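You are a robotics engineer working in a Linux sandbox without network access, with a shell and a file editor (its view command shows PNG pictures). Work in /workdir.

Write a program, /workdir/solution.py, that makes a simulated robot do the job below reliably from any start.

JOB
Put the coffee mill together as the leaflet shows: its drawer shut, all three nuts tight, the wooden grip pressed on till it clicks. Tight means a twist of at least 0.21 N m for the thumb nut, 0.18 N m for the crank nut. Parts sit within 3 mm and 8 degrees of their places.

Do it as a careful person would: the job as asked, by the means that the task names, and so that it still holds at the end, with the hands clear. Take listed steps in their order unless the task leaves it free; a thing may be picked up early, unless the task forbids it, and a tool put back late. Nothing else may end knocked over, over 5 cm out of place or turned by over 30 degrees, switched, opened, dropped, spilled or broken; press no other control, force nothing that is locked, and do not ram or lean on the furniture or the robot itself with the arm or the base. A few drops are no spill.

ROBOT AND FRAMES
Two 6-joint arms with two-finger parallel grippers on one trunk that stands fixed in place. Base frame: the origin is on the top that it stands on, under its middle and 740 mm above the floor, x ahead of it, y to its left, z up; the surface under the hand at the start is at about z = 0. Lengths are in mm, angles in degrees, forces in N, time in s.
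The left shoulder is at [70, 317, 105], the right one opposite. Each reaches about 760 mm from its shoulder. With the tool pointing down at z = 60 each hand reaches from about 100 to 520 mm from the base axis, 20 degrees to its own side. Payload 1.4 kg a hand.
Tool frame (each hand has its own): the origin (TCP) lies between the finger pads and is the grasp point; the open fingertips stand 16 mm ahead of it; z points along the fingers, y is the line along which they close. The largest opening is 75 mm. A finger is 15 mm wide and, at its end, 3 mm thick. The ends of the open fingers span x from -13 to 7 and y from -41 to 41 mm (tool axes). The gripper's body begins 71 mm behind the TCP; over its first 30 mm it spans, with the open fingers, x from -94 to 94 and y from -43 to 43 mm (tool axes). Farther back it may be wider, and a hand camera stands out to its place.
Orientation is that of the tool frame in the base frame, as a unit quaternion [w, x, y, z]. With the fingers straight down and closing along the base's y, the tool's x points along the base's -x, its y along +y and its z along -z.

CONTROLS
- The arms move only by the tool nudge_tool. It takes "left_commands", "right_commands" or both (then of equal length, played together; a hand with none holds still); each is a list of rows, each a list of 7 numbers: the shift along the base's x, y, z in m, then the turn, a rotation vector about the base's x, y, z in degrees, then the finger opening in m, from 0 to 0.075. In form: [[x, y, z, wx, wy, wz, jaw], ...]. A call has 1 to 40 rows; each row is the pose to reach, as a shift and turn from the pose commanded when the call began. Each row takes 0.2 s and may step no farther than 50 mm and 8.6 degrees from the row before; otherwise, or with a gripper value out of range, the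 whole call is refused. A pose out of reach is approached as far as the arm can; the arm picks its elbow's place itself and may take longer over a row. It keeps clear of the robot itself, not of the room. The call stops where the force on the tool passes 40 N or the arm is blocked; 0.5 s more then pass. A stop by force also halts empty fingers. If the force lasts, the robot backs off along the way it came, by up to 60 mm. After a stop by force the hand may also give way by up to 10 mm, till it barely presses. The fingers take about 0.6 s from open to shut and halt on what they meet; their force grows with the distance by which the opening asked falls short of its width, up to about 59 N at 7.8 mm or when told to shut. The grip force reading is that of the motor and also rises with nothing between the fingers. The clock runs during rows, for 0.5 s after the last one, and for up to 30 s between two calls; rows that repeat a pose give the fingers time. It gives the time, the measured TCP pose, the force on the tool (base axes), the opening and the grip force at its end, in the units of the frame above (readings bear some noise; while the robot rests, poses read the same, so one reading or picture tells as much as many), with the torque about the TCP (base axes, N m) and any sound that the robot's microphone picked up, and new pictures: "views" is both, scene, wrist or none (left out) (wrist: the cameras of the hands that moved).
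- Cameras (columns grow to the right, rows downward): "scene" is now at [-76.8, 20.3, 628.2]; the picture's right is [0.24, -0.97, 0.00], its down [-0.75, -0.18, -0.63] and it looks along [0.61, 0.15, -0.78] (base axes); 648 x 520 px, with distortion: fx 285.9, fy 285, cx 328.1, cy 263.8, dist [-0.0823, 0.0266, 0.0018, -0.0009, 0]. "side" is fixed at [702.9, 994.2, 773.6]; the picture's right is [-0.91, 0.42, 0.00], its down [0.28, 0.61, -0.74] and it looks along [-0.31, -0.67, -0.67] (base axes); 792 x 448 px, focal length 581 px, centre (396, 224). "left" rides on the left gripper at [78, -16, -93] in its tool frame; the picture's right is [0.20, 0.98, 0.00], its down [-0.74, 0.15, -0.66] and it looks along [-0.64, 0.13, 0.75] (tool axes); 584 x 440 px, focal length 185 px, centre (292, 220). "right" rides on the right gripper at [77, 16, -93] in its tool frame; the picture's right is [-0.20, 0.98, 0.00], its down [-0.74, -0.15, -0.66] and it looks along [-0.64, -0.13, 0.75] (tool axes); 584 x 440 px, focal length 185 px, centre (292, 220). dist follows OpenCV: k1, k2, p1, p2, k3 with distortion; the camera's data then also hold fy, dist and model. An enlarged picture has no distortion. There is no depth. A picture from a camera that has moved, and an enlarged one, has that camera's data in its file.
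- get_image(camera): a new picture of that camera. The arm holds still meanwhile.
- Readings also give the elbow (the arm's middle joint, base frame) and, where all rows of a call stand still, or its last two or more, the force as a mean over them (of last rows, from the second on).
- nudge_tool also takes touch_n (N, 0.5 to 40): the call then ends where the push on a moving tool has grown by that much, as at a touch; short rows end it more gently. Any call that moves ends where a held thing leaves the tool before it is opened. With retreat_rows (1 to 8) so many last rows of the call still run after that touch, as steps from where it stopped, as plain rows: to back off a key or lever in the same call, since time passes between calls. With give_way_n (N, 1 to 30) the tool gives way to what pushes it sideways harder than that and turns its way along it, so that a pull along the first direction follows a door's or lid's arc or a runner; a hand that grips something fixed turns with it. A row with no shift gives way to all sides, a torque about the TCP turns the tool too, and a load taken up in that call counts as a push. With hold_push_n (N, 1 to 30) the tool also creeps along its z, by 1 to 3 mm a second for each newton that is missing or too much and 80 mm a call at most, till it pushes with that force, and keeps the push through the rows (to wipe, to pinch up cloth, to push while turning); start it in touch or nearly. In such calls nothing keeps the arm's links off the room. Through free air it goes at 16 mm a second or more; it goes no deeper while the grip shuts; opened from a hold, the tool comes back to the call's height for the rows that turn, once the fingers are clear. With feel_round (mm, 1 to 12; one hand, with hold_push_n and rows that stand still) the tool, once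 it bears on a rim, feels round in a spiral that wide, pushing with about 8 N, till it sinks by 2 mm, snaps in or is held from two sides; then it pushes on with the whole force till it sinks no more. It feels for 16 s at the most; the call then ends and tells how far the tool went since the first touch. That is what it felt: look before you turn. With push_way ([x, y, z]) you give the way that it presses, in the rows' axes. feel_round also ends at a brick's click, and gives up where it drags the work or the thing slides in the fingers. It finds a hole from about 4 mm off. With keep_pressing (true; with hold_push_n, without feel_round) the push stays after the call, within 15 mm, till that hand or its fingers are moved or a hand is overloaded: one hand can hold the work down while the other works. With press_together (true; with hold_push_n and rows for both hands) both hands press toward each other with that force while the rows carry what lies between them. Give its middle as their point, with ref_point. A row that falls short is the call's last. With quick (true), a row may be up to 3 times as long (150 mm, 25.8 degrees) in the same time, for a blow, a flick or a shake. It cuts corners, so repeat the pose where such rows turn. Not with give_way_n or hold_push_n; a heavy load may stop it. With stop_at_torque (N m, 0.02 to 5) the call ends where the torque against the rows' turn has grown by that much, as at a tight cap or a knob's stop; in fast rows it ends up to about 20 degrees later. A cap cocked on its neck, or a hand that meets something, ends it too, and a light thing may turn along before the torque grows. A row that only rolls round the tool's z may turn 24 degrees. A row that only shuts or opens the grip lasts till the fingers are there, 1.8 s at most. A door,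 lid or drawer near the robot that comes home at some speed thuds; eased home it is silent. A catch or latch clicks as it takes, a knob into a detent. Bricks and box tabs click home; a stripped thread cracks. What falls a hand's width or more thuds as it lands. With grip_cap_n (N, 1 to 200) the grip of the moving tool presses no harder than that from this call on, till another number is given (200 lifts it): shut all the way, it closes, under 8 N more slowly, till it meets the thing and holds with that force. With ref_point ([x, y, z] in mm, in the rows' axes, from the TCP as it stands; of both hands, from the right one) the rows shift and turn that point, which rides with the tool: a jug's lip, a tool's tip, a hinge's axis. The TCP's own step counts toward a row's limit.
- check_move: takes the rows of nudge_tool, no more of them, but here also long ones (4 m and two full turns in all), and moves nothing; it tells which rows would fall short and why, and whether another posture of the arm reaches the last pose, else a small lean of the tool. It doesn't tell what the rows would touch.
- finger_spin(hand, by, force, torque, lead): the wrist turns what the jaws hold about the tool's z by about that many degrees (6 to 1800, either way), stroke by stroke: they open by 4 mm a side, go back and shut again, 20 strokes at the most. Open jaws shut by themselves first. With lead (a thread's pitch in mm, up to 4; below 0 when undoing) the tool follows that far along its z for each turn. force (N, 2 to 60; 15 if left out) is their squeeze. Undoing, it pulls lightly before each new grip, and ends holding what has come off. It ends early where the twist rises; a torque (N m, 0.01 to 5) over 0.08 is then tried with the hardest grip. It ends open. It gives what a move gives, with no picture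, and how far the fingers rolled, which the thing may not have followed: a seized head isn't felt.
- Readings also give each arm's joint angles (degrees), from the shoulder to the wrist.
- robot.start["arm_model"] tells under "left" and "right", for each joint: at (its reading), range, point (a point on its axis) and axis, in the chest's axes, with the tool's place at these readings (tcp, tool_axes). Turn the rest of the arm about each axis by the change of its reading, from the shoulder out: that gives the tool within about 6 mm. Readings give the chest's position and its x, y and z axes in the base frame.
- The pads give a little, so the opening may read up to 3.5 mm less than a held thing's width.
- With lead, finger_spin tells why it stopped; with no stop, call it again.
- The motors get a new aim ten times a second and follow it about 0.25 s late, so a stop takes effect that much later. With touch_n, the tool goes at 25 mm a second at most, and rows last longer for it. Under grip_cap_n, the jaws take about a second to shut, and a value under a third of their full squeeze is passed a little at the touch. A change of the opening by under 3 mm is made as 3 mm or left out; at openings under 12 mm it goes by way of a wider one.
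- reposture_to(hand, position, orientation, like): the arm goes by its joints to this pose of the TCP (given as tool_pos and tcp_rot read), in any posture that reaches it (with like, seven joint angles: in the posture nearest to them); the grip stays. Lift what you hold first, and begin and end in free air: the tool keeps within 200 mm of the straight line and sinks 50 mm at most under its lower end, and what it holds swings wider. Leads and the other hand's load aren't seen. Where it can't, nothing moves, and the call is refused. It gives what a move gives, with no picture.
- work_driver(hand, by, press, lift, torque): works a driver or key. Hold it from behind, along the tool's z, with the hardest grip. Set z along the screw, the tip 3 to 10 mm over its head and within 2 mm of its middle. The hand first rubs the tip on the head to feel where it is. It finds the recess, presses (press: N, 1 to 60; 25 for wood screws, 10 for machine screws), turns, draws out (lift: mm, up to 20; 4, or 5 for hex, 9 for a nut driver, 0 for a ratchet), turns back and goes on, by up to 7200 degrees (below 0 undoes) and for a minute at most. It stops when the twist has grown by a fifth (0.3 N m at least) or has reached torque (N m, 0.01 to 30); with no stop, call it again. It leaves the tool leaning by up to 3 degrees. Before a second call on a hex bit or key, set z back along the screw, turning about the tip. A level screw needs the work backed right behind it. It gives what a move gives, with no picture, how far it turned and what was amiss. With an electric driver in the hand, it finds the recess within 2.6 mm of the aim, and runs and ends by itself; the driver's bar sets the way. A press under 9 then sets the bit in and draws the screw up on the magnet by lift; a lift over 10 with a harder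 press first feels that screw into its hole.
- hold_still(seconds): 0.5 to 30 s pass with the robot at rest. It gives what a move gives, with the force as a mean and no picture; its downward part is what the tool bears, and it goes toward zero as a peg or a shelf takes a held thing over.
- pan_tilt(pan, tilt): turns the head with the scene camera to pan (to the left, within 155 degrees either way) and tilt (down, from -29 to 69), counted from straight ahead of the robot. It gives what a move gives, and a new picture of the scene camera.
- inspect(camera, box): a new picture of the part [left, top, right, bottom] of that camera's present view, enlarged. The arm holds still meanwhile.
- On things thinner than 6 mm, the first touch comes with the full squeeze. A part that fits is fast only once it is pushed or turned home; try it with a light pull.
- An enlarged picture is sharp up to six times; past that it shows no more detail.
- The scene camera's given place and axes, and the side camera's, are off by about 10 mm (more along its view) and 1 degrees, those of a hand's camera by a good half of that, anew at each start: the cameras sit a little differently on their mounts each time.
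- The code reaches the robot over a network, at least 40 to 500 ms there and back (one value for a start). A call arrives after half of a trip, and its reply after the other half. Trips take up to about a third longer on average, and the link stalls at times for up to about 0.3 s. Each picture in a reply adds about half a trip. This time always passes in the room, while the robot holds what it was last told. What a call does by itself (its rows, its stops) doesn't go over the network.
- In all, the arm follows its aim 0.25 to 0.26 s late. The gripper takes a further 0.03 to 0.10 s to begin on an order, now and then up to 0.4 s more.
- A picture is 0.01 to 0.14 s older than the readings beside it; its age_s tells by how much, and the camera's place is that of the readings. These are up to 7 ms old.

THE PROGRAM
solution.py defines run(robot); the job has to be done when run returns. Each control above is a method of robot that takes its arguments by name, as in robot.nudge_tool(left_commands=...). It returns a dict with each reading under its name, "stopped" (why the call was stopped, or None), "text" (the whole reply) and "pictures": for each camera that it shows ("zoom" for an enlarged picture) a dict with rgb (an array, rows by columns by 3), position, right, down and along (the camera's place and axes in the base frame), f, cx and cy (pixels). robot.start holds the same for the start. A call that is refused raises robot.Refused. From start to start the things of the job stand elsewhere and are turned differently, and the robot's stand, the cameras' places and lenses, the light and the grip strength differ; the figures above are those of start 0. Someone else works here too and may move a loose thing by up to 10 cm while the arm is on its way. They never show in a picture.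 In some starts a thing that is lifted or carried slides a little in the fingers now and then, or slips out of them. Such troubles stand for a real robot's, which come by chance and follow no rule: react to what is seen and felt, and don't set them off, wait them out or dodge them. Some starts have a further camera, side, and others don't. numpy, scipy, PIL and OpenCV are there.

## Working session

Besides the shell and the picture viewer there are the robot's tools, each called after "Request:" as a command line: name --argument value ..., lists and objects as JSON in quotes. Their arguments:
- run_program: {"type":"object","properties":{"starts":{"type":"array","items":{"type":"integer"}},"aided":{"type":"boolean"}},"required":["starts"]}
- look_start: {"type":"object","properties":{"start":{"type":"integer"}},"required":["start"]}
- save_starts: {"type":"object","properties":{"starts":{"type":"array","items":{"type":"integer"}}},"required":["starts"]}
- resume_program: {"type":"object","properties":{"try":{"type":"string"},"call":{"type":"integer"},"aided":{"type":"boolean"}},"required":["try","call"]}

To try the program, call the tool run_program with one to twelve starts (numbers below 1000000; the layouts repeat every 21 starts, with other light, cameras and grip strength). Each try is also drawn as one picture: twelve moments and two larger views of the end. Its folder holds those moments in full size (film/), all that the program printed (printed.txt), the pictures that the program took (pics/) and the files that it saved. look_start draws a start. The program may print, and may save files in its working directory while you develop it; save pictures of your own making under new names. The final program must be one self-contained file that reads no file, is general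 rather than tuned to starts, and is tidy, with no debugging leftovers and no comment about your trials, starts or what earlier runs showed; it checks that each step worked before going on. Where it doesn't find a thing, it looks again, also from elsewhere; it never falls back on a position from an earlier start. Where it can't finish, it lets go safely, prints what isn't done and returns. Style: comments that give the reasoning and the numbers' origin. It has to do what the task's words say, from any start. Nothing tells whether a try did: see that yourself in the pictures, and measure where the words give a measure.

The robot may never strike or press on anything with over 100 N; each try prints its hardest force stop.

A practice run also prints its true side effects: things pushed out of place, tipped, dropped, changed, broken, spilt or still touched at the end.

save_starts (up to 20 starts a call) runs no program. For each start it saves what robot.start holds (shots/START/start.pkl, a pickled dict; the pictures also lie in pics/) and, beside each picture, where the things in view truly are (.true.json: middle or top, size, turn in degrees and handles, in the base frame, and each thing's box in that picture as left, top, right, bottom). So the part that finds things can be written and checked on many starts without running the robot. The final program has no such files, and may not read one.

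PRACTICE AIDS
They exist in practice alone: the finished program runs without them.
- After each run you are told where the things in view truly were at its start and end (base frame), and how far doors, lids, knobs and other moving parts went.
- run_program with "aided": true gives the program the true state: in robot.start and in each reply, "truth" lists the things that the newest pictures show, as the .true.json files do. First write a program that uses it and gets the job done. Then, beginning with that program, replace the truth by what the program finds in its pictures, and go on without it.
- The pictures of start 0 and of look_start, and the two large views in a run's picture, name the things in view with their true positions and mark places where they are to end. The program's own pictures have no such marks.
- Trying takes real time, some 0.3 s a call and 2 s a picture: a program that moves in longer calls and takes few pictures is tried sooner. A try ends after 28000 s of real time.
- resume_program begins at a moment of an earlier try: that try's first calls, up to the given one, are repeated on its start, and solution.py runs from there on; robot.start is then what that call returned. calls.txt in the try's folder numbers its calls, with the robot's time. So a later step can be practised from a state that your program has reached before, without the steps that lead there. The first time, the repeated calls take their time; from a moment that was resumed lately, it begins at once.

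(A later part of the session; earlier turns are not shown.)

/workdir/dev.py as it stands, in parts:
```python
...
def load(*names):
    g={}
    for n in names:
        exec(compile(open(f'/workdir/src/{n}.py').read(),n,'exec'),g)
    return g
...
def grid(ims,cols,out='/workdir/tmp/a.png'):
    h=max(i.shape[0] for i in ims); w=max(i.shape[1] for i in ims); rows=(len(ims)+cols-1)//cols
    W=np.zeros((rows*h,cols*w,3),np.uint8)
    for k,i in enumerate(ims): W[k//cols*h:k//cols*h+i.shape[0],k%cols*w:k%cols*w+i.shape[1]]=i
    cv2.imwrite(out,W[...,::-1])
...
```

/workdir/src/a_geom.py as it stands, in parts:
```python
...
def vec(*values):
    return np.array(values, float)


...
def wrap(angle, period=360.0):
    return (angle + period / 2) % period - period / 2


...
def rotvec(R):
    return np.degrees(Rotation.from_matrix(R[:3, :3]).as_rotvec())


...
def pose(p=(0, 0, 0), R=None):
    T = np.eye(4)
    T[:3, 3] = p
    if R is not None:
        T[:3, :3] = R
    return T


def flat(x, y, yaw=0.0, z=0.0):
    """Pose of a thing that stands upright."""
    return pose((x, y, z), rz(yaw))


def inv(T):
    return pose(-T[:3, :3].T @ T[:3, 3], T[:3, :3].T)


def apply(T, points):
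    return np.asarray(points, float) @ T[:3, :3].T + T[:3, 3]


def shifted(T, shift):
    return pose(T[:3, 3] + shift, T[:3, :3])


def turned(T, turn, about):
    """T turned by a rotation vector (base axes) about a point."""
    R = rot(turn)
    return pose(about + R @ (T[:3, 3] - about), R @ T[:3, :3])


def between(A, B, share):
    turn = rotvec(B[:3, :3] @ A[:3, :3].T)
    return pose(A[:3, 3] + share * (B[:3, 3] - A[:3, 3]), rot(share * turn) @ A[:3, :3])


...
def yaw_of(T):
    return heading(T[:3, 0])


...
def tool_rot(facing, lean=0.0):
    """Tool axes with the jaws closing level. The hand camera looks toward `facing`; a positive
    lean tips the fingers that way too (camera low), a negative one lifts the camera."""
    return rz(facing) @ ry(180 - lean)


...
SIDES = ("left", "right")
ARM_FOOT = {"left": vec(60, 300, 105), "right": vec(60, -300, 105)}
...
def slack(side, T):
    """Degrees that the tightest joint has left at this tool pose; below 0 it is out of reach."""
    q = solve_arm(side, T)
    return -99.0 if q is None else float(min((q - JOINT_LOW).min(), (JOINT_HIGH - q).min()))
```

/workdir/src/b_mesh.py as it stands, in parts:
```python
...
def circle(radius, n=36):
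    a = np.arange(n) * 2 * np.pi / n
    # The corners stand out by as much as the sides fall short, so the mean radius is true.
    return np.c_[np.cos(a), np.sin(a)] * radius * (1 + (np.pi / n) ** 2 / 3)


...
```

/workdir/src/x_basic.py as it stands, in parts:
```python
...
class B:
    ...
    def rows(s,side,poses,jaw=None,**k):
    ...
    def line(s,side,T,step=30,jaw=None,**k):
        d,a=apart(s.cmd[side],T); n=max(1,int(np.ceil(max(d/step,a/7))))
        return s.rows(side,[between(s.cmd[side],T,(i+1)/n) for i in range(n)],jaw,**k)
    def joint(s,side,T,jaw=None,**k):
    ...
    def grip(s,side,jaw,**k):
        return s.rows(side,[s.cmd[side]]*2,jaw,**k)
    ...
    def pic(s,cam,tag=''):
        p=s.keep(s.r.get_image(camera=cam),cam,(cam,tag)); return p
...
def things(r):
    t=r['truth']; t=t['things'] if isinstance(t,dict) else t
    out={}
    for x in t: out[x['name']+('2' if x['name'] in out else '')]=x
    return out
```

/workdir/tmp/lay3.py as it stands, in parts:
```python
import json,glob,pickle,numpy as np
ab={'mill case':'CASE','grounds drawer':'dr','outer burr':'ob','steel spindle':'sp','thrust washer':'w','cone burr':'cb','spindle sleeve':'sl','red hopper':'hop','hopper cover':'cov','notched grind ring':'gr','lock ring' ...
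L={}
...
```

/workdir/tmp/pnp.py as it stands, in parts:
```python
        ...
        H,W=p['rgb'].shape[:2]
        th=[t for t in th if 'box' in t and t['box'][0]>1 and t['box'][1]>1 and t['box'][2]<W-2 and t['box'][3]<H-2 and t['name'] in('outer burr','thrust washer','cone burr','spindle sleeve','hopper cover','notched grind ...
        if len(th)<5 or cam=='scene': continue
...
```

```bash
cd /workdir && cat dev.py shapefit.py tmp/t2.py tmp/t3.py tmp/k.py tmp/f.py; cat py
```

```text
import sys,pickle,glob,json,os
def load(*names):
    g={}
    for n in names:
        exec(compile(open(f'/workdir/src/{n}.py').read(),n,'exec'),g)
    return g
import numpy as np, cv2
np.set_printoptions(precision=2,suppress=True,linewidth=200)
def draw(g,view,items,scale=1,img=None,gain=1.0,count=900):
    im=cv2.resize(np.clip(view.rgb*gain,0,255).astype(np.uint8),None,fx=scale,fy=scale,interpolation=cv2.INTER_CUBIC) if img is None else img
    cols=[(0,255,0),(255,0,255),(0,255,255),(255,255,0),(255,128,0)]
    for k,(m,T) in enumerate(items):
        e,s=g['outline'](view,m,T,[x for j,x in enumerate(items) if j!=k],count)
        if not len(e): continue
        P,_=g['edge_points'](m,e,s); at=(view.project(g['apply'](T,P))+0.5)*scale-0.5
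        at=np.round(at).astype(int); ok=(at[:,0]>=0)&(at[:,1]>=0)&(at[:,0]<im.shape[1])&(at[:,1]<im.shape[0]); at=at[ok]
        im[at[:,1],at[:,0]]=cols[k%5]
        if scale>1: im[np.minimum(at[:,1]+1,im.shape[0]-1),at[:,0]]=cols[k%5]
    return im
def grid(ims,cols,out='/workdir/tmp/a.png'):
    h=max(i.shape[0] for i in ims); w=max(i.shape[1] for i in ims); rows=(len(ims)+cols-1)//cols
    W=np.zeros((rows*h,cols*w,3),np.uint8)
    for k,i in enumerate(ims): W[k//cols*h:k//cols*h+i.shape[0],k%cols*w:k%cols*w+i.shape[1]]=i
    cv2.imwrite(out,W[...,::-1])
def things(t):
    out={}
    for x in t: out[x['name']+('2' if x['name'] in out else '')]=x
    return out
from dev import *
g=load('a_geom','b_mesh','d_vision'); globals().update(g)
def shapefit(build,par,fixed,obs,rounds=(8,6,4,3,2.5,2,2,2),sig=3.0,verbose=True,count=500):
    """obs: list of [view,T,prior]"""
    par=dict(par); names=[k for k in par if k not in fixed]; p0=np.array([par[k] for k in names],float)
    steps=[np.zeros(6) for o in obs]; T0=[o[1].copy() for o in obs]
    for reach in rounds:
        m=build(**par); D=[]
        for k in names:
            q=dict(par); q[k]+=0.01; D.append((build(**q).points-m.points)/0.01)
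        D=np.array(D).reshape(len(names),-1,3)
        n=len(names); blocks=[]
        for i,(v,T,prior) in enumerate(obs):
            e,s=outline(v,m,T,(),count)
            if len(e)<10: blocks.append(None); continue
            P,d=edge_points(m,e,s); at,nr=drawn_at(v,T,P,d); miss,clear=nearest_edges(v,at,nr,reach)
            J=np.einsum('nk,nkj->nj',nr,motion_rows(v,apply(T,P),T[:3,3]))
            dP=D[:,m.edges[e,0]]*(1-s)[None,:,None]+D[:,m.edges[e,1]]*s[None,:,None]
            Js=np.einsum('nj,knj->nk',J[:,:3],dP@T[:3,:3].T)
            blocks.append((J,Js,miss,clear))
        x=np.zeros(n+6*len(obs)); cur=np.array([par[k] for k in names],float)
        for it in range(4):
            A=np.zeros((len(x),len(x))); b=np.zeros(len(x)); A[:n,:n]=np.eye(n)/sig**2; b[:n]=(p0-cur)/sig**2; cov=[]
            for i,bl in enumerate(blocks):
                sl=slice(n+6*i,n+6*i+6); S=np.linalg.inv(obs[i][2]); A[sl,sl]+=S; b[sl]-=S@steps[i]
                if bl is None: continue
                J,Js,miss,clear=bl; left=miss-J@x[sl]-Js@x[:n]; w=clear/(1+(left/(0.3*reach))**2)**2
                cov.append(np.mean(clear*np.exp(-.5*(left/1.2)**2)))
                idx=np.r_[np.arange(n),np.arange(n+6*i,n+6*i+6)]; JJ=np.c_[Js,J]
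                A[np.ix_(idx,idx)]+=JJ.T@(JJ*w[:,None]); b[idx]+=JJ.T@(w*miss)
            x=np.linalg.solve(A,b)
        for k,d in zip(names,x): par[k]+=d
        for i,o in enumerate(obs):
            steps[i]+=x[n+6*i:n+6*i+6]; o[1]=stepped(T0[i],steps[i],T0[i][:3,3])
    sd=np.sqrt(np.diag(np.linalg.inv(A)))[:n]
    if verbose: print(' '.join('%s=%.2f%s'%(k,par[k],'?' if s>0.4 else '') for k,s in zip(names,sd)),'| cover',np.round(np.percentile(cov,[0,50,100]),2))
    return par
from shapefit import *
import inspect
def P(f): return {k:v.default for k,v in inspect.signature(f).parameters.items()}
def case(W=151,F=-80,Bk=60,hb=14,bw=131.6,bf=-55,bb=55,tw=156,tf=-60,tb=60,z0=81.5,z1=89,rr=6,hexf=37.1,hz=80,dw=58,dh=54.5,sx=60,sr=3.9,sz=109,rb=7.9,rh=4.25,zb=81.6,lz0=65,lz1=76,lw=50):
    out=rounded(tw,tb-tf,rr)+[0,(tf+tb)/2]
    hx=polygon(hexf,6,6); idx=[0,1,1,1,1,2,2,2,2,3,3,4,4,4,4,5,5,5,5,0]
    H=hx[idx]+1e-3*out/100
    top=loft([level(out,z0),level(out,z1),level(H,z1),level(H,hz)],'wood',True)
    parts=[cuboid(-W/2,W/2,F,Bk,0,hb,'dark'),top,cuboid(-bw/2,-dw/2,bf,bb,hb,dh,'wood'),cuboid(dw/2,bw/2,bf,bb,hb,dh,'wood'),
      cuboid(-bw/2,bw/2,bf,bb,dh,79,'wood'),cuboid(-lw/2,lw/2,bf-.5,bf,lz0,lz1,'brass'),
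      lathe([(rb,zb-.2),(rb,zb),(rh,zb),(rh,zb-.2)],'steel')]
    for s in(-1,1): parts.append(lathe([(sr,z1),(sr,sz-1),(sr-1,sz)],'steel',False,24).at(pose((s*sx,0,0))))
    return join(parts)
par=P(case)
Ps=[(f,pickle.load(open(f,'rb'))) for f in sorted(glob.glob('runs/004_*/p0*.pkl'))+['runs/005_start7/p001.pkl','runs/005_start7/p004.pkl']]
C7=pickle.load(open('tmp/C7.pkl','rb'))
for it in range(2):
    m=case(**par); obs=[]; last={}
    for f,p in Ps:
        t=things(p['truth'])['mill case']; v=View(p,C7 if 'start7' in f else None)
        T=flat(*t['centre'][:2],t['yaw'])@pose((0,12,0))
        T1=T
        if 'start3' in f: T1=inv(stepped(np.eye(4),vec(-17,3.5,6,-2.4,2.6,4),p['T']['left'][:3,3]))@T
        fit=locate(v,m,T1,spread(6,2),apply(T,(0,0,150)),tries=4)
        obs.append([v,fit.T,spread(10,5),fit.cover,T]); print('%.2f'%fit.cover,end=' ')
    print()
    good=[o[:3] for o in obs if o[3]>0.5]
    par=shapefit(case,par,('tw','sz'),good,rounds=(7,6,4,3,2.5,2,2))
m=case(**par); data=[]
for (f,p),o in zip(Ps,obs):
    fit=refine([o[0]],m,o[1],spread(9,3),o[1][:3,3]); o[1]=fit.T
    if p['tag'][0]!='scene' and fit.cover>0.55: data.append((f[9:16],p['q']['left'],p['T']['left'],o[0].camera,fit.T,o[4],fit.covariance))
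pickle.dump(data,open('tmp/kin.pkl','wb'))
grid([draw(g,obs[k][0],[(m,obs[k][1])],1.5,gain=1.5) for k in (48,49,37,1)],2)
from shapefit import *
import inspect
def P(f): return {k:v.default for k,v in inspect.signature(f).parameters.items()}
def ring(r=9.5,h=8,b=5.2,c=0.5): return lathe([(r,0),(r,h),(b,h),(b,0)],'a')
def burr(f=36,h=21,b=14.5,b0=14): return loft([level(polygon(f,6),0),level(polygon(f,6),h),level(circle(b),h),level(circle(b0),0)],'a',True)
def cone(r=12,h0=4,rt=8.5,h=22,b=5.2): return lathe([(r,0),(r,h0),(rt,h),(b,h),(b,0)],'a')
def cover(r=29,h=16,h0=6,r0=24,b=5.2): return lathe([(r0,0),(r0,h0),(r,h0),(r,h),(b,h),(b,0)],'a')
def tn(r=14.5,h=15,h0=4,r0=8,b=4.5): return lathe([(r0,0),(r0,h0),(r,h0),(r,h),(b,h),(b,0)],'a')
def cn(r=13.5,h0=15,r1=10,h1=18,h=20): return lathe([(r,0),(r,h0),(r1,h1),(4,h)],'a',False)
def stad(x0,x1,r):
    return np.array([vec(x1,0)+r*along(a)[:2] for a in np.linspace(-90,90,13)]+[vec(x0,0)+r*along(a)[:2] for a in np.linspace(90,270,13)])
def hopper(rf=29,hf=5,r0=24.5,h1=22,r1=28,r2=28,h=58.5,ri=25,lw=15,lh=5,lx=60,b=4.6):
    ms=[lathe([(rf,0),(rf,hf),(r0,hf),(r1,h1),(r2,h),(ri,h),(ri-2,20),(20,0)],'a')]
    for s in (0,180):
        ms.append(prism(stad(20,lx,lw),0,lh,'a').at(flat(0,0,s))); ms.append(lathe([(b,lh),(b,lh+.01)],'a',False).at(pose(60*along(s))))
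    return join(ms)
def crank(L=70,r0=12,h0=12,sq=8,w=7,ha=6,r1=11,h1=8,rp=4,hp=28):
    return join([loft([level(circle(r0,32),0),level(circle(r0,32),h0),level(polygon(sq,4,32,45),h0),level(polygon(sq,4,32,45),0)],'a',True),cuboid(9,L-8,-w,w,0,ha,'a'),lathe([(r1,0),(r1,h1),(rp,h1),(rp,hp)],'a',False).at(pose((L,0,0)))])
def drawer(w=25,L=96,h=36,t=3,fw=35,ft=7,fh=44,kz=22,kl=22,k0=6,k1=8.5,fl=3):
    o=np.array([(-w,0),(w,0),(w,L),(-w,L)]); i=np.array([(-w+t,t),(w-t,t),(w-t,L-t),(-w+t,L-t)])
    return join([loft([level(o,0),level(o,h),level(i,h),level(i,fl)],'a'),cuboid(-fw,fw,-ft,0,0,fh,'a'),lathe([(k0,0),(k1,kl-4),(k1-3,kl)],'b',False).at(pose((0,-ft,kz),rx(90)))])
def spindle(bw=60,bh=22,rc=8,zc=25,sq=7.5,zs=137,rt=3.6,h=151,rr=2):
    return join([prism(rounded(bw,bw,rr,3),0,bh,'a'),lathe([(rc,bh),(rc,zc)],'b',False),prism(polygon(sq,4,4,45),zc,zs,'b'),lathe([(rt,zs),(rt,h-1),(rt-1,h)],'b',False,24)])
def grip(r0=11.5,h1=21,r1=12,r2=14,h2=29,r3=12,h3=35,r4=7,h=38,b=4):
    return lathe([(b,10),(b,0),(r0,0),(r1,h1),(r2,h2),(r3,h3),(r4,h)],['a','a','a','b','b','b','b','b'],False).at(pose((0,0,-19)))
C7=pickle.load(open('tmp/C7.pkl','rb'))
V={k:pickle.load(open('runs/005_start7/p%03d.pkl'%k,'rb')) for k in range(17)}
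th=things(V[0]['truth']); ims=[]
for k,f,kw,fixed,off in [(3,burr,{},(),(0,0)),(5,ring,{},(),(0,0)),(6,cone,{},('h',),(0,0)),(7,ring,dict(r=9,h=27),(),(0,0)),(9,cover,{},('h',),(0,0)),(10,ring,dict(r=18.6,h=12),(),(0,0)),(11,ring,dict(r=13),(),(0,0)),(13,tn,{},('h',),(0,0)),(15,cn,{},('h',),(0,0)),(8,hopper,{},(),(0,0)),(12,crank,{},('hp',),(-34.5,0)),(2,drawer,{},('fh',),(0,-33.5)),(4,spindle,{},('h',),(0,0)),(16,grip,{},('h',),(0,0))]:
    t=th[V[k]['tag'][1]]; v=View(V[k],C7); par=P(f); par.update(kw); par.pop('c',None); m=f(**par)
    T=flat(*t['centre'][:2],t['yaw'])@pose((*off,0)); pr=spread((2,2,.3),(.1,.1,1))
    if f is grip: T=pose(t['centre'],rz(-28)@ry(86)); pr=spread((2,2,.3),(5,5,15))
    fit=locate(v,m,T,pr,T[:3,3]); o=[v,fit.T,pr]; print(t['name'],end=': ')
    par=shapefit(f,par,fixed,[o],sig=1.5); m=f(**par); print('    ',(inv(T)@o[1])[:3,3],rotvec(inv(T)@o[1]))
    im=draw(g,v,[(m,o[1])],2,gain=1.4); px=v.project(apply(o[1],m.points))*2; lo=np.maximum(px.min(0)-12,0).astype(int); hi=(px.max(0)+12).astype(int)
    im=im[lo[1]:hi[1],lo[0]:hi[0]]; s=380/max(im.shape[:2]) if k not in(2,4,8,12) else 1
    ims.append((k,cv2.resize(im,None,fx=s,fy=s)))
grid([i for k,i in ims if k not in (2,4,8,12)],5); grid([i for k,i in ims if k in (2,4,8,12)],4,'tmp/b.png')
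from shapefit import *
data=pickle.load(open('tmp/kin.pkl','rb'))
def torques(side,q):
    sh,el,wr,cr,T=arm_points(side,q); ax=rz(q[0])[:,1]
    ms=[((sh+el)/2,1.2),((el+wr)/2,0.9),((wr+cr)/2,0.45),(apply(T,(-40,0,-100)),0.9)]
    out=np.zeros(6); axes=[Z,ax,ax,ax,(T[:3,:3]@rz(-q[5]))[:,0],T[:3,2]]; pts=[sh,sh,el,wr,cr,cr]
    for j in range(1,6):
        out[j]=sum(np.cross(c-pts[j],-Z*m*9.81)@axes[j] for c,m in ms[min(j-1,3):])/1000
    return out
for st in sorted({d[0] for d in data}):
    D=[d for d in data if d[0]==st]
    for mode in (0,1):
        def res(x,raw=False):
            out=[]
            for _,q,Tm,Cm,Tf,Tt,cov in D:
                q=solve_arm('left',Tm)
                Tq=forward('left',q+x[:6]+mode*x[15:21]*torques('left',q))
                C=Tq@pose(x[6:9],rot(x[9:12]))@inv(Tm)@Cm
                Tc=C@inv(Cm)@Tf; Tw=Tt@pose((0,-4,0))@flat(*x[12:15])
                out.append(np.r_[apply(Tc,(0,0,90))-apply(Tw,(0,0,90)),rotvec(Tc@inv(Tw))])
            if raw: return np.array(out)
            return np.r_[(np.array(out)/[.4,.4,.4,.2,.2,.2]).ravel(),x[:6]/2,x[6:9]/4,x[9:12]/.5,x[12:15]/.4,x[15:]/.5]
        r=optimize.least_squares(res,np.zeros(21),loss='soft_l1'); x=r.x
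        print(st,len(D),'dq',x[:6],'cam',x[6:12],'c',x[15:],'\n    rms',np.sqrt((res(x,True)**2).mean(0)))
from shapefit import *
import inspect
def P(f): return {k:v.default for k,v in inspect.signature(f).parameters.items()}
def blade(z0=15.,f0=3.,b0=-6.,t0=2.5,f1=4.5,b1=-11.,t1=4.,f2=4.5,b2=-25.,t2=9.,f3=5.,b3=-42.,t3=18.,f4=6.,b4=-62.,t4=28.,i2=0.,i4=2.,i0=0.,j2=0.,j4=0.):
    S=[(-52,f4,b4,t4,i4,j4),(-32,f3,b3,t3,(i2+i4)/2,(j2+j4)/2),(-10,f2,b2,t2,i2,j2),(10,f1,b1,t1,i0,i0),(z0,f0,b0,t0,i0,i0)]
    return loft([[(f,i,z),(f,t,z),(b,t,z),(b,j,z)] for z,f,b,t,i,j in S],'f')
def fingers(gap,**k):
    m=blade(**k); M=Mesh(m.points*[1,-1,1]-[0,gap/2,0],m.faces[:,::-1],m.paints)
    return m.at(pose((0,gap/2,0)))+M
if __name__=='__main__':
    ims=[]
    for k in (33,39,43):
        p=pickle.load(open('runs/005_start7/p%03d.pkl'%k,'rb')); side=p['tag'][0]; v=View(p); print(p['gap'])
        ims.append(draw(g,v,[(fingers(p['gap'][side]),p['T'][side])],1,gain=2))
    for k in (17,19,25,29):
        p=pickle.load(open('runs/005_start7/p%03d.pkl'%k,'rb')); v=View(p)
        m=fingers(p['gap']['right'])+cuboid(-88,0,-43,43,-85,-71,'f')+lathe([(28.5,-140),(28.5,-85)],'f',False).at(pose((-44,0,0)))
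        fit=locate(v,m,p['T']['right'],spread(10,2),tries=4); print(fit.cover,fit.step)
        ims.append(draw(g,v,[(m,fit.T)],1,gain=2))
    grid(ims[:6],3)
#!/bin/bash
cd /workdir; rm -f tmp/a.png; PYTHONPATH=$PYTHONPATH:/workdir OMP_NUM_THREADS=1 OPENBLAS_NUM_THREADS=1 exec python3 "$@"
```

View /workdir/start0/pics/000_scene.png

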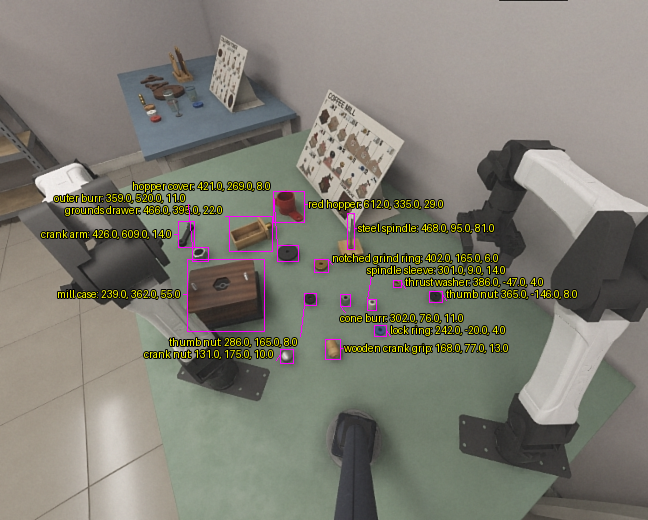

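View /workdir/start0/pics/000_side.png

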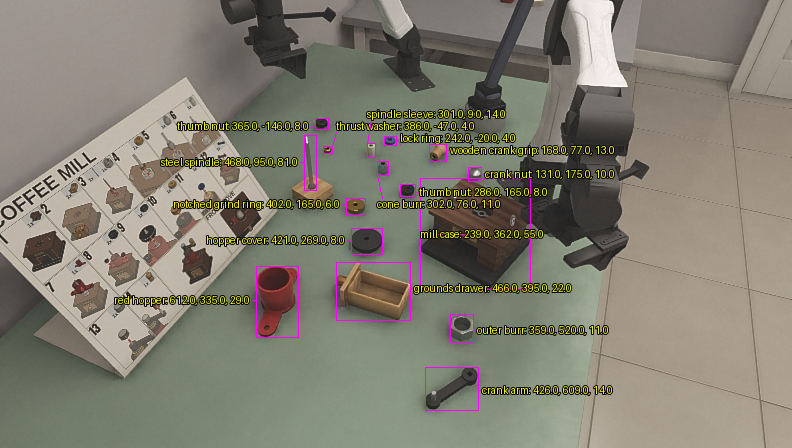

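```bash
cd /workdir && python3 -c "
import json
L=json.load(open('layouts.json'))
print(type(L), list(L)[:3] if isinstance(L,dict) else len(L))
k=list(L)[0] if isinstance(L,dict) else 0
print(json.dumps(L[k])[:900])
"; ls shots/0 shots/0/pics; ls tmp; ls runs
```

```text
<class 'dict'> ['0', '1', '2']
[{"name": "mill case", "centre": [239.0, 362.0, 55.0], "size": [156.0, 144.0, 109.0], "yaw": 117.0, "tilt": 0, "foot_top_z": [0.0, 109.0], "box": [0, 104, 221, 268]}, {"name": "grounds drawer", "centre": [466.0, 395.0, 22.0], "size": [70.0, 125.0, 44.0], "yaw": 44.0, "tilt": 0, "foot_top_z": [0.0, 44.0]}, {"name": "outer burr", "centre": [359.0, 520.0, 11.0], "size": [42.0, 36.0, 21.0], "yaw": 119.0, "tilt": 0, "foot_top_z": [0.0, 21.0], "box": [243, 246, 265, 269]}, {"name": "steel spindle", "centre": [468.0, 95.0, 81.0], "size": [16.0, 16.0, 141.0], "yaw": -155.0, "tilt": 0, "foot_top_z": [10.0, 151.0], "box": [0, 268, 10, 276]}, {"name": "thrust washer", "centre": [386.0, -47.0, 4.0], "size": [19.0, 19.0, 8.0], "yaw": -94.0, "tilt": 0, "foot_top_z": [0.0, 8.0]}, {"name": "cone burr", "centre": [302.0, 76.0, 11.0], "size": [24.0, 24.0, 22.0], "yaw": -43.0, "tilt": 0, "foot_top_z": [0.0
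shots/0:
pics
start.pkl

shots/0/pics:
000_left.json
000_left.png
000_left.true.json
000_right.json
000_right.png
000_right.true.json
000_scene.json
000_scene.png
000_scene.true.json
000_side.json
000_side.png
000_side.true.json
C7.pkl
a.png
b.png
caseT.pkl
e1.py
e2.py
e3.py
f.py
k.py
kin.pkl
lay.py
lay2.py
lay3.py
m0.png
m12.png
m18.png
m6.png
pnp.py
t.py
t2.py
t3.py
002_start7
003_start7
004_start10
004_start13
004_start3
004_start9
005_start7
006_start9
```

```bash
cd /workdir && cat > tmp/lay4.py <<'E'
from dev import *
g=load('a_geom'); globals().update(g)
L=json.load(open('layouts.json')); ims=[]
s=0.28
def P(p): return (int(215-p[1]*s+50),int(265-p[0]*s))
ab={'outer burr':'B','steel spindle':'S','thrust washer':'w','cone burr':'c','spindle sleeve':'s','red hopper':'H','hopper cover':'C','notched grind ring':'g','lock ring':'l','crank arm':'K','thumb nut':'t','crank nut':'n','wooden crank grip':'G','grounds drawer':'D'}
for k in range(20):
    im=np.full((300,400,3),255,np.uint8)
    for sd in SIDES:
        cv2.circle(im,P(ARM_FOOT[sd]),12,(0,0,0),-1)
        for r in (450,600): cv2.circle(im,P(ARM_FOOT[sd]),int(r*s),(200,200,200),1)
    for t in L[str(k)]:
        T=flat(*t['centre'][:2],t['yaw']); a,b=t['size'][0]/2,t['size'][1]/2
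        if t['name']=='steel spindle': a=b=30
        pts=np.array([P(apply(T,(x,y,0))) for x,y in((a,b),(-a,b),(-a,-b),(a,-b))])
        cv2.polylines(im,[pts],True,(200,0,0) if t['name']=='mill case' else (0,0,200),1)
        if t['name']=='mill case': cv2.line(im,P(t['centre']),P(apply(T,(0,-200,0))),(200,0,0),2)
        else: cv2.putText(im,ab[t['name']],P(t['centre']),0,0.4,(0,100,0),1)
    cv2.putText(im,str(k),(5,20),0,0.7,(0,0,0),2); cv2.rectangle(im,(0,0),(399,299),(0,0,0),1); ims.append(im)
grid(ims,4)
E
./py tmp/lay4.py
```

```text
(no output)
```

View /workdir/tmp/a.png

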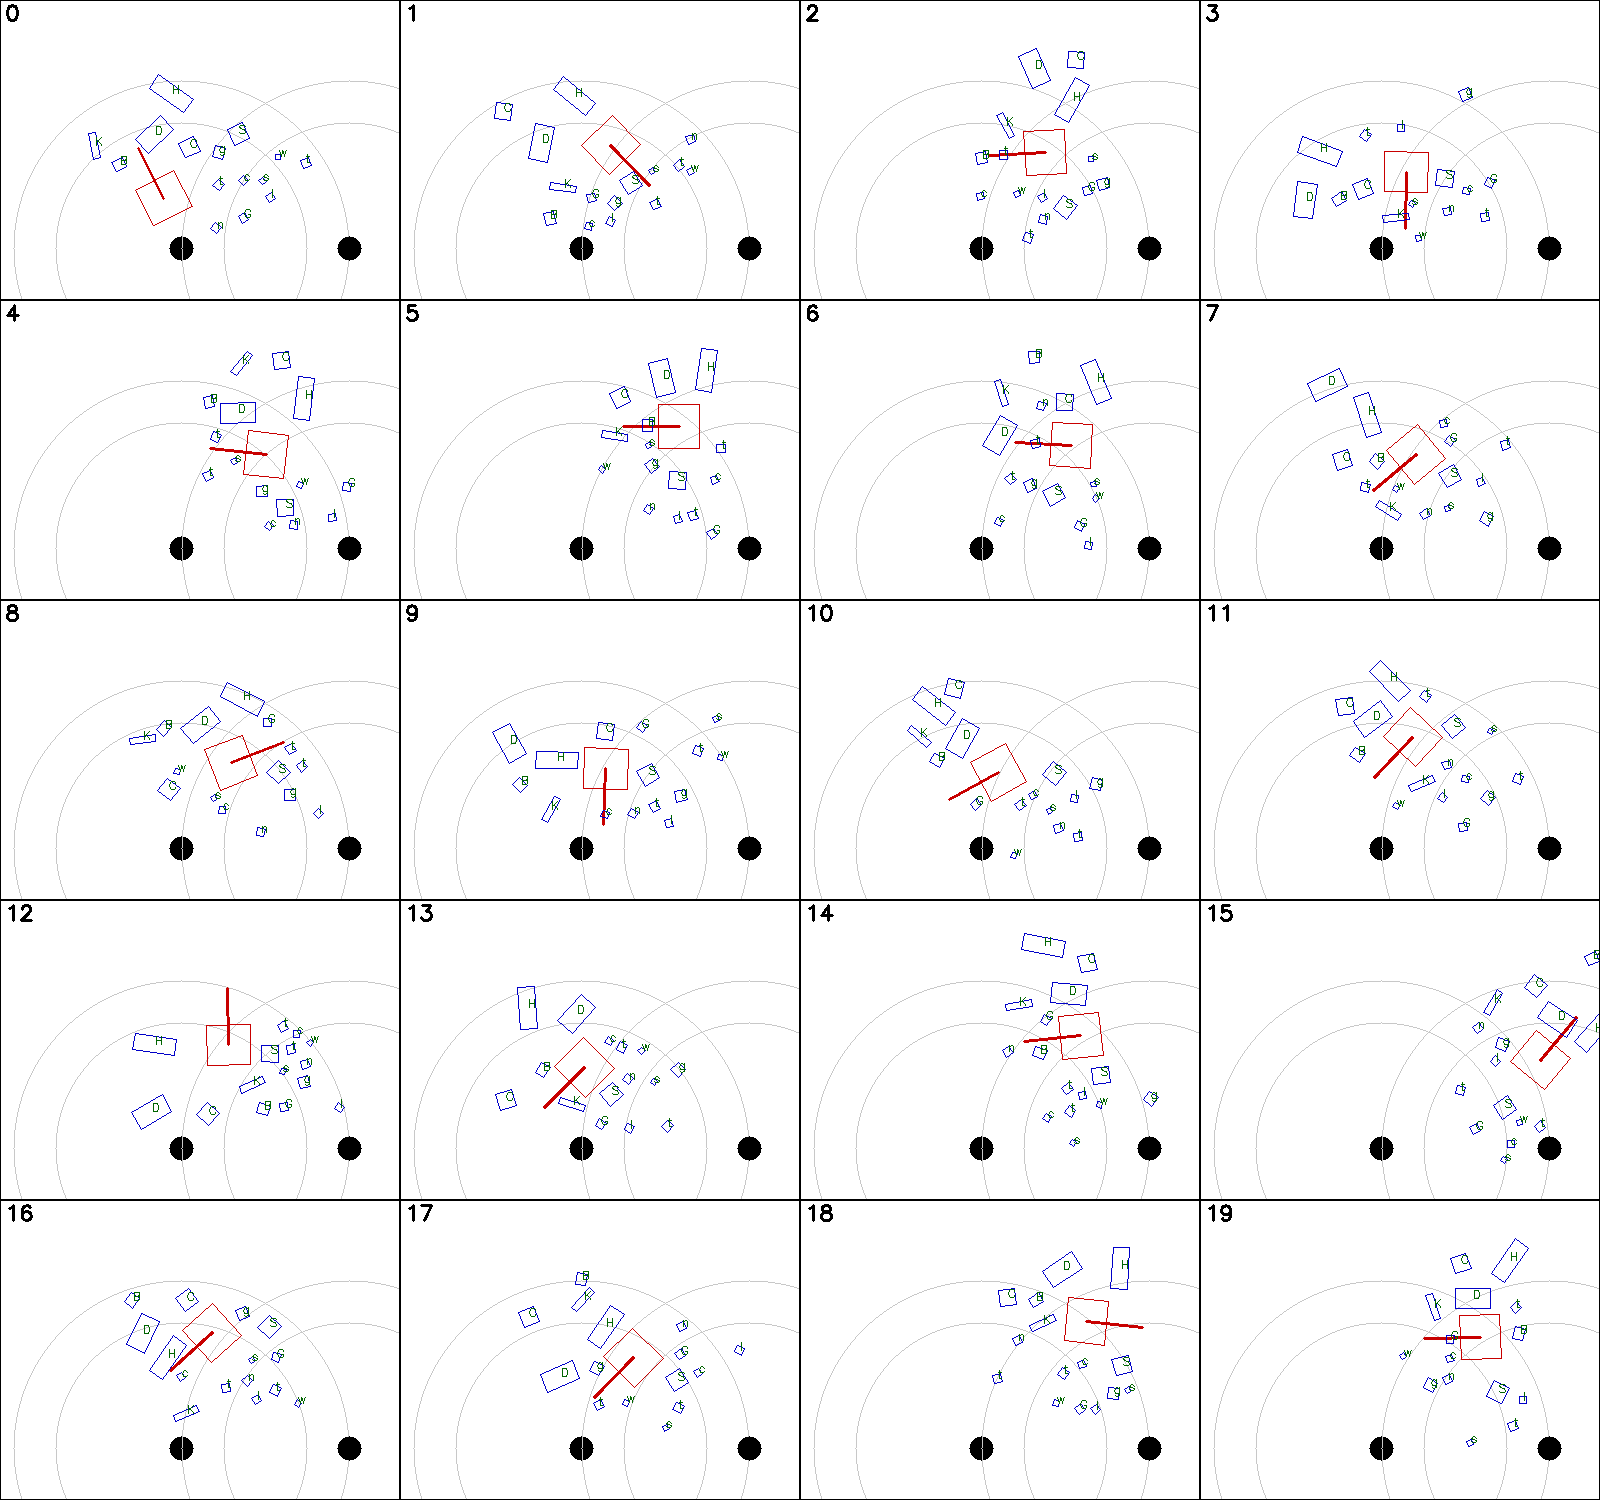

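```bash
cd /workdir && cat tmp/e2.py | head -60; ./py tmp/f.py
```

```text
def run(robot):
    b=B(robot); th=things(robot.start)
    b.joint('left',pose((250,560,200),tool_rot(54,25)))
    p=b.pic('scene'); th.update(things({'truth':p['truth']}))
    for n,t in th.items():
        b.zoom('scene',p,t['centre'],max(t['size'])*0.6,n)
    # the two hands look at one another
    b.joint('left',pose((230,170,210),tool_rot(-40,25)))
    Tr=pose((215,-60,160),tool_rot(0,0))
    b.joint('right',pose((300,-200,160),tool_rot(0,0)))
    b.joint('right',Tr)
    for face,jaw in ((0,75),(0,0),(0,30),(45,30),(90,30),(135,30),(170,75),(170,0)):
        b.joint('right',pose(Tr[:3,3],tool_rot(face,0)),jaw=jaw)
        b.grip('right',jaw)
        if face==0 and jaw==75: b.joint('left',pose((225,140,200),tool_rot(-75,40)))
        b.zoom('left',b.fake('left'),apply(b.T['right'],(-30,0,-40)),85,('hand',face,jaw))
        b.zoom('scene',p,apply(b.T['right'],(-10,0,-60)),100,('hand',face,jaw))
    for jaw in (75,60,45,30,15,0):
        b.grip('right',jaw); b.grip('left',jaw)
        for side in SIDES: b.keep(robot.inspect(camera=side,box=[190,150,420,323]),'zoom',(side,'self',jaw))
{'left': 75.0, 'right': 75.0}
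{'left': 30.0, 'right': 30.0}
{'left': 0.0, 'right': 0.0}
0.27678446269675194 [ 11.96   0.6  -11.82  -1.54   1.07   4.  ]
0.3449279694442844 [ 11.63  -0.83 -14.55  -0.01   3.07   2.08]
0.3022328287956282 [  8.52  -3.98 -23.04  -1.83   4.61   2.4 ]
0.24859352144306088 [  2.09   3.46 -20.17   0.51  -1.41  -0.6 ]
```

View /workdir/tmp/a.png

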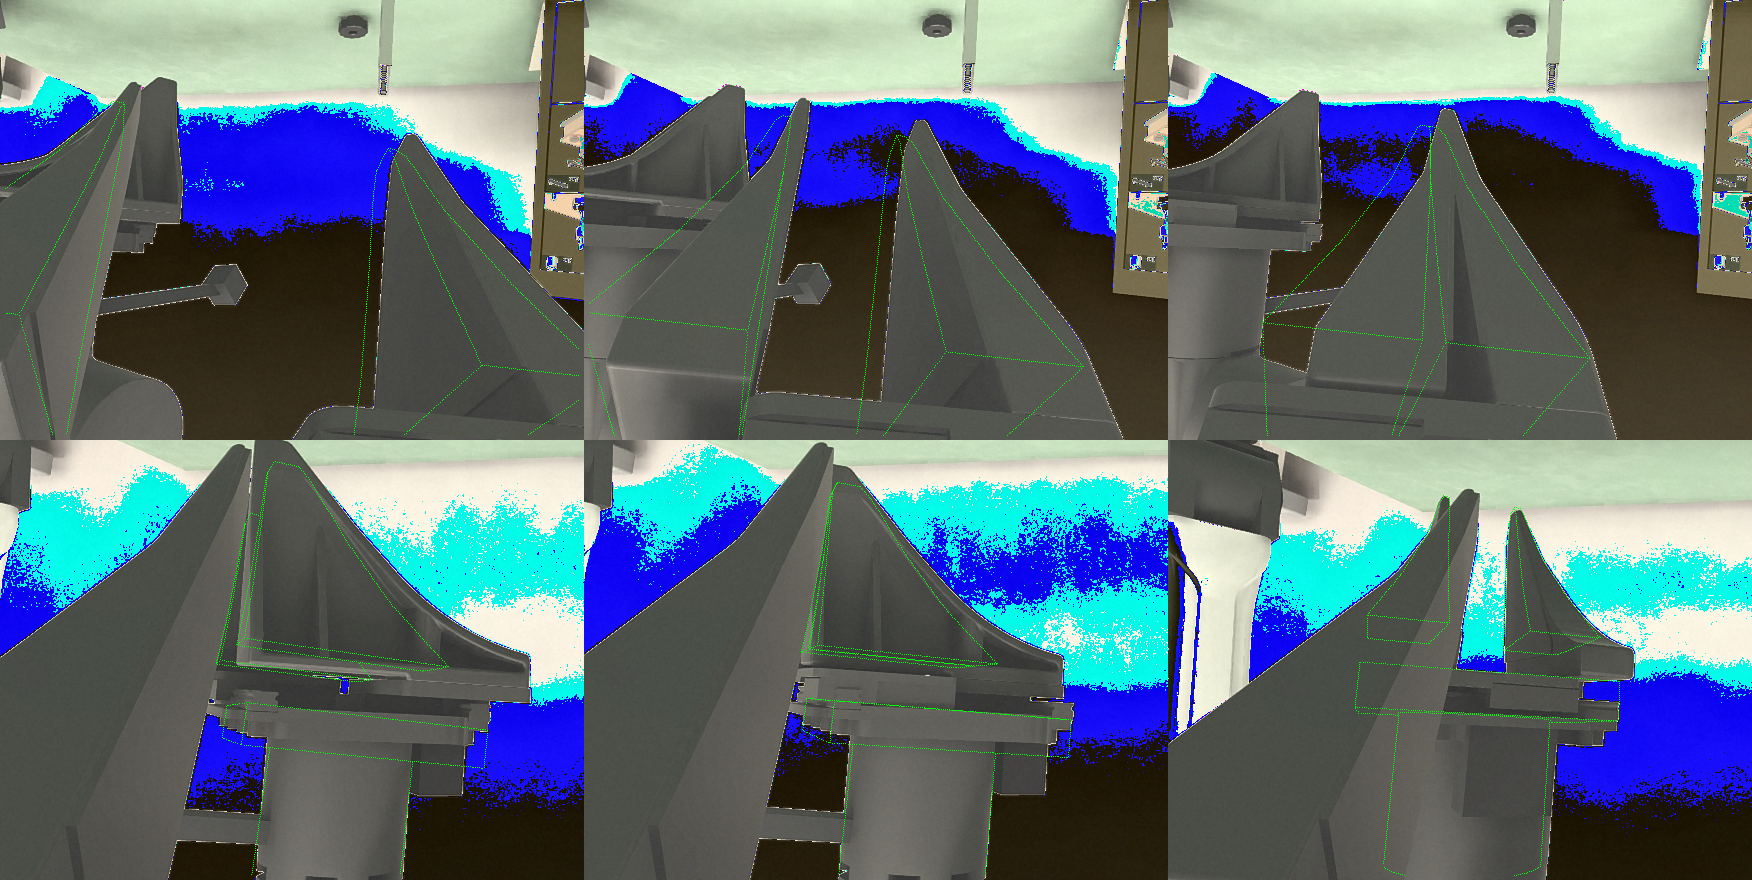

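```bash
cd /workdir && cat tmp/e3.py; cat runs/006_start9/printed.txt | head -50; ./py tmp/k.py
```

```text
def run(robot):
    b=B(robot); th=things(robot.start); t=th['mill case']
    Tc=flat(*t['centre'][:2],t['yaw'])@pose((0,8,0)); side='left'
    face=wrap(t['yaw'],180)
    G=pose(apply(Tc,(0,-35,93)),tool_rot(face,0))
    print(slack(side,shifted(G,40*Z)))
    b.joint(side,shifted(b.cmd[side],15*Z)); b.joint(side,shifted(G,45*Z),jaw=62)
    b.pic('left')
    r=b.line(side,G,step=10); print(r['left_force']); b.pic('left')
    r=b.grip(side,0); r=b.grip(side,0); print(r['left_finger_gap'],r['left_grasp_force'],r['left_force'])
    for dz in (5,10,20,30):
        r=b.line(side,shifted(G,dz*Z),step=5); print(dz,b.T[side][:3,3]-G[:3,3],r['left_force'],r['left_torque'],r['left_finger_gap'],things({'truth':b.pic('scene')['truth']})['mill case'])
    H=turned(shifted(G,vec(20,0,30)),35*Z,Tc[:3,3])
    r=b.line(side,H,step=10); print(r['left_force'])
    r=b.line(side,shifted(H,-30*Z),step=5); print(r['left_force'])
    b.grip(side,60); b.line(side,shifted(b.cmd[side],45*Z))
7.741674252998493
[1.5, 0.2, 9.1]
41.2 55.5 [1.5, 1.6, 7.5]
5 [-1.92  0.26  4.  ] [-7.2, 1.6, -6.5] [-0.29, -0.61, 0.16] 41.2 {'name': 'mill case', 'centre': [345.0, 211.0, 55.0], 'size': [156.0, 144.0, 109.0], 'yaw': -93.0, 'tilt': 0, 'foot_top_z': [0.0, 109.0]}
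10 [-1.42  1.36  5.5 ] [-7.0, 0.6, -16.9] [-0.32, -0.16, 0.07] 41.2 {'name': 'mill case', 'centre': [345.0, 212.0, 55.0], 'size': [156.0, 144.0, 109.0], 'yaw': -93.0, 'tilt': 0, 'foot_top_z': [0.0, 110.0]}
20 [-3.32  6.36 11.9 ] [-1.6, -0.8, -23.8] [-0.21, 0.26, -0.05] 41.2 {'name': 'mill case', 'centre': [341.0, 217.0, 58.0], 'size': [156.0, 144.0, 109.0], 'yaw': -93.0, 'tilt': 3, 'foot_top_z': [0.0, 117.0]}
30 [-4.52  8.96 19.8 ] [-0.8, -0.8, -24.1] [0.0, 0.26, -0.01] 41.4 {'name': 'mill case', 'centre': [337.0, 220.0, 63.0], 'size': [156.0, 144.0, 109.0], 'yaw': -93.0, 'tilt': 7, 'foot_top_z': [0.0, 126.0]}
[1.0, -1.8, -19.1]
STOP stopped in row 4 (left hand): the held thing left the tool; the commanded pose is now the measured one
[0.1, -0.6, 0.7]
start10 12 dq [ 0.65 -0.05  0.43 -0.3   2.22  3.67] cam [ 1.19 -1.94  0.34  0.02  0.34  0.14] c [0. 0. 0. 0. 0. 0.] 
    rms [0.56 0.49 0.31 0.1  0.14 0.1 ]
start10 12 dq [ 0.67 -0.23  0.52 -0.07  2.26  3.68] cam [ 1.09 -1.85  2.   -0.01  0.29  0.13] c [-0.    0.03 -0.08  0.45  0.66 -0.  ] 
    rms [0.3  0.44 0.24 0.08 0.1  0.09]
start13 10 dq [ 0.25 -0.95  1.27 -1.3   0.95  0.8 ] cam [-4.3   0.49  3.64  0.13 -0.12  0.04] c [0. 0. 0. 0. 0. 0.] 
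    rms [0.53 0.41 0.49 0.07 0.11 0.11]
start13 10 dq [ 0.28 -1.43  1.6  -1.19  0.97  0.77] cam [-4.38  0.53  4.89  0.11 -0.15  0.04] c [ 0.    0.09 -0.1   0.47  0.21 -0.  ] 
    rms [0.23 0.34 0.13 0.06 0.13 0.11]
start3/ 9 dq [ 1.75  0.15  0.61  0.67  2.1  -4.04] cam [11.01 -1.25 -7.08  0.27  0.29 -0.1 ] c [0. 0. 0. 0. 0. 0.] 
    rms [0.65 0.34 0.3  0.06 0.09 0.11]
start3/ 9 dq [ 1.77  0.38 -0.24  0.84  2.09 -4.14] cam [11.47 -1.14 -5.32  0.25  0.3  -0.1 ] c [-0.   -0.03  0.07  0.4   0.1  -0.  ] 
    rms [0.27 0.34 0.17 0.06 0.11 0.11]
start9/ 12 dq [ 0.27 -0.22  0.52 -0.07  0.79  0.68] cam [-1.85 -1.48 -0.7  -0.14  0.28  0.06] c [0. 0. 0. 0. 0. 0.] 
    rms [0.63 0.48 0.21 0.07 0.11 0.13]
start9/ 12 dq [ 0.22 -0.26  0.08  0.12  0.76  0.49] cam [-1.81 -1.18  0.97 -0.17  0.25  0.04] c [-0.    0.01  0.02  0.46  0.06 -0.  ] 
    rms [0.22 0.42 0.23 0.06 0.08 0.12]
```

```bash
cd /workdir && cat > tmp/e4.py <<'E'
def run(robot):
    b=B(robot); th=things(robot.start); t=th['mill case']; side='left'
    def case():
        t=things({'truth':b.pic('scene')['truth']})['mill case']; print('   case',t['centre'],t['yaw'],t['tilt']); return flat(*t['centre'][:2],t['yaw'])@pose((0,8,0))
    Tc=flat(*t['centre'][:2],t['yaw'])@pose((0,8,0))
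    # hook: shut fingers in the hex recess
    G=pose(apply(Tc,(0,0,99))+vec(-3,0,0),tool_rot(0,0))
    b.joint(side,shifted(b.cmd[side],15*Z)); b.joint(side,shifted(G,45*Z),jaw=0)
    r=b.line(side,shifted(G,-6*Z),step=5,touch_n=8); print('down',b.T[side][:3,3],r['left_force'])
    G=shifted(b.T[side],1.0*Z); b.line(side,G)
    for k in range(1,4):
        r=b.line(side,shifted(G,vec(-25*k,0,0)),step=6); print(k,b.T[side][:3,3]-G[:3,3],r['left_force'],r['left_torque'],rotvec(b.T[side]@inv(G))); Tc=case()
    b.line(side,shifted(b.T[side],vec(5,0,0))); b.line(side,shifted(b.cmd[side],45*Z))
    # hex-to-edge pinch, turning
    face=wrap(yaw_of(Tc),180)
    G=pose(apply(Tc,(0,-37,98)),tool_rot(face,0)); print(slack(side,G),face)
    b.joint(side,shifted(G,40*Z),jaw=62); b.line(side,G,step=8); b.grip(side,0); r=b.grip(side,0); print(r['left_finger_gap'],r['left_force'])
    for k in range(1,5):
        H=turned(G,-np.sign(face)*12*k*Z,Tc[:3,3]); P=[between(b.cmd[side],H,(i+1)/5) for i in range(5)]
        r=b.rows(side,P); print(k,b.T[side][:3,3]-H[:3,3],r['left_force'],r['left_torque'],rotvec(b.T[side]@inv(H)),r['left_finger_gap']); case()
    b.grip(side,60); b.line(side,shifted(b.cmd[side],45*Z))
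E
cat src/a_geom.py src/x_basic.py tmp/e4.py > solution.py
```

```text
(no output)
```

Request:
run_program --starts '[9]' --aided true

```text
start 9: the program ran to its end; ended at 42 s after 26 calls; force stops 0; side effects: none; picture: runs/007_start9/film.png
truly, at the start (base frame, mm): mill case middle [344.0, 211.0, 55.0], turned -92.0 degrees; grounds drawer middle [435.0, 556.0, 22.0], turned 119.0 degrees; outer burr middle [286.0, 517.0, 11.0], turned 43.0 degrees; steel spindle middle [323.0, 60.0, 81.0], turned -59.0 degrees; thrust washer middle [384.0, -198.0, 4.0], turned -103.0 degrees; cone burr middle [180.0, 214.0, 11.0], turned 69.0 degrees; spindle sleeve middle [521.0, -182.0, 14.0], turned 24.0 degrees; red hopper middle [374.0, 386.0, 29.0], turned -91.0 degrees; hopper cover middle [477.0, 213.0, 8.0], turned 173.0 degrees; notched grind ring middle [247.0, -57.0, 6.0], turned 13.0 degrees; lock ring middle [149.0, -15.0, 4.0], turned -77.0 degrees; crank arm middle [199.0, 408.0, 14.0], turned 151.0 degrees; thumb nut middle [406.0, -118.0, 8.0], turned -20.0 degrees; thumb nut middle [209.0, 37.0, 8.0], turned 120.0 degrees; crank nut middle [184.0, 114.0, 10.0], turned 58.0 degrees; wooden crank grip middle [492.0, 83.0, 13.0], turned 141.0 degrees
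truly, at the end (base frame, mm): mill case middle [337.0, 214.0, 55.0], turned -133.0 degrees; grounds drawer middle [435.0, 556.0, 22.0], turned 119.0 degrees; outer burr middle [286.0, 517.0, 11.0], turned 43.0 degrees; steel spindle middle [323.0, 60.0, 81.0], turned -59.0 degrees; thrust washer middle [384.0, -198.0, 4.0], turned -103.0 degrees; cone burr middle [180.0, 214.0, 11.0], turned 69.0 degrees; spindle sleeve middle [521.0, -182.0, 14.0], turned 24.0 degrees; red hopper middle [374.0, 386.0, 29.0], turned -91.0 degrees; hopper cover middle [477.0, 213.0, 8.0], turned 173.0 degrees; notched grind ring middle [247.0, -57.0, 6.0], turned 13.0 degrees; lock ring middle [149.0, -15.0, 4.0], turned -77.0 degrees; crank arm middle [199.0, 408.0, 14.0], turned 151.0 degrees; thumb nut middle [406.0, -118.0, 8.0], turned -20.0 degrees; thumb nut middle [209.0, 37.0, 8.0], turned 120.0 degrees; crank nut middle [184.0, 114.0, 10.0], turned 58.0 degrees; wooden crank grip middle [492.0, 83.0, 13.0], turned 141.0 degrees
STOP stopped in row 11 (left hand): the force on the tool changed by as much as was asked; the commanded pose now lies on the row's line, as far along as the tool got
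down [348.3 211.1  96.8] [-1.9, 0.0, -1.5]
1 [-10.1  -1.4  -0.6] [6.9, -0.3, 5.3] [-0.03, 0.04, -0.07] [-0.23 -3.44 -0.34]
   case [344.0, 211.0, 55.0] -92.0 0
2 [-12.1  -1.9  -0.6] [11.9, 3.4, 8.3] [-0.04, 0.08, -0.09] [ 0.22 -8.72 -0.11]
   case [344.0, 211.0, 55.0] -92.0 0
3 [-30.   -4.1  -0.4] [11.4, 2.0, 11.0] [-0.08, 0.12, -0.04] [ -0.01 -10.68   0.12]
   case [327.0, 209.0, 55.0] -92.0 0
15.126746981196263 88.0
41.2 [0.9, -1.3, 2.8]
1 [ 1.51 -0.47 -0.3 ] [-3.5, -0.5, 0.5] [0.03, -0.28, 0.84] [-0.22  0.84  4.83] 41.2
   case [330.0, 213.0, 55.0] -99.0 0
2 [ 3.46 -0.84 -0.2 ] [-3.2, 0.6, 0.8] [-0.22, -0.4, 1.05] [0.11 0.47 5.64] 41.2
   case [334.0, 214.0, 55.0] -110.0 0
3 [ 4.86 -2.2  -0.3 ] [-1.7, -0.1, 2.2] [0.18, -0.01, 1.04] [0.05 0.15 6.15] 41.4
   case [337.0, 214.0, 55.0] -121.0 0
4 [ 3.39 -2.16  0.2 ] [-4.1, 1.4, 0.7] [-0.12, -0.01, 1.0] [0.07 0.15 5.65] 41.4
   case [337.0, 214.0, 55.0] -133.0 0
```

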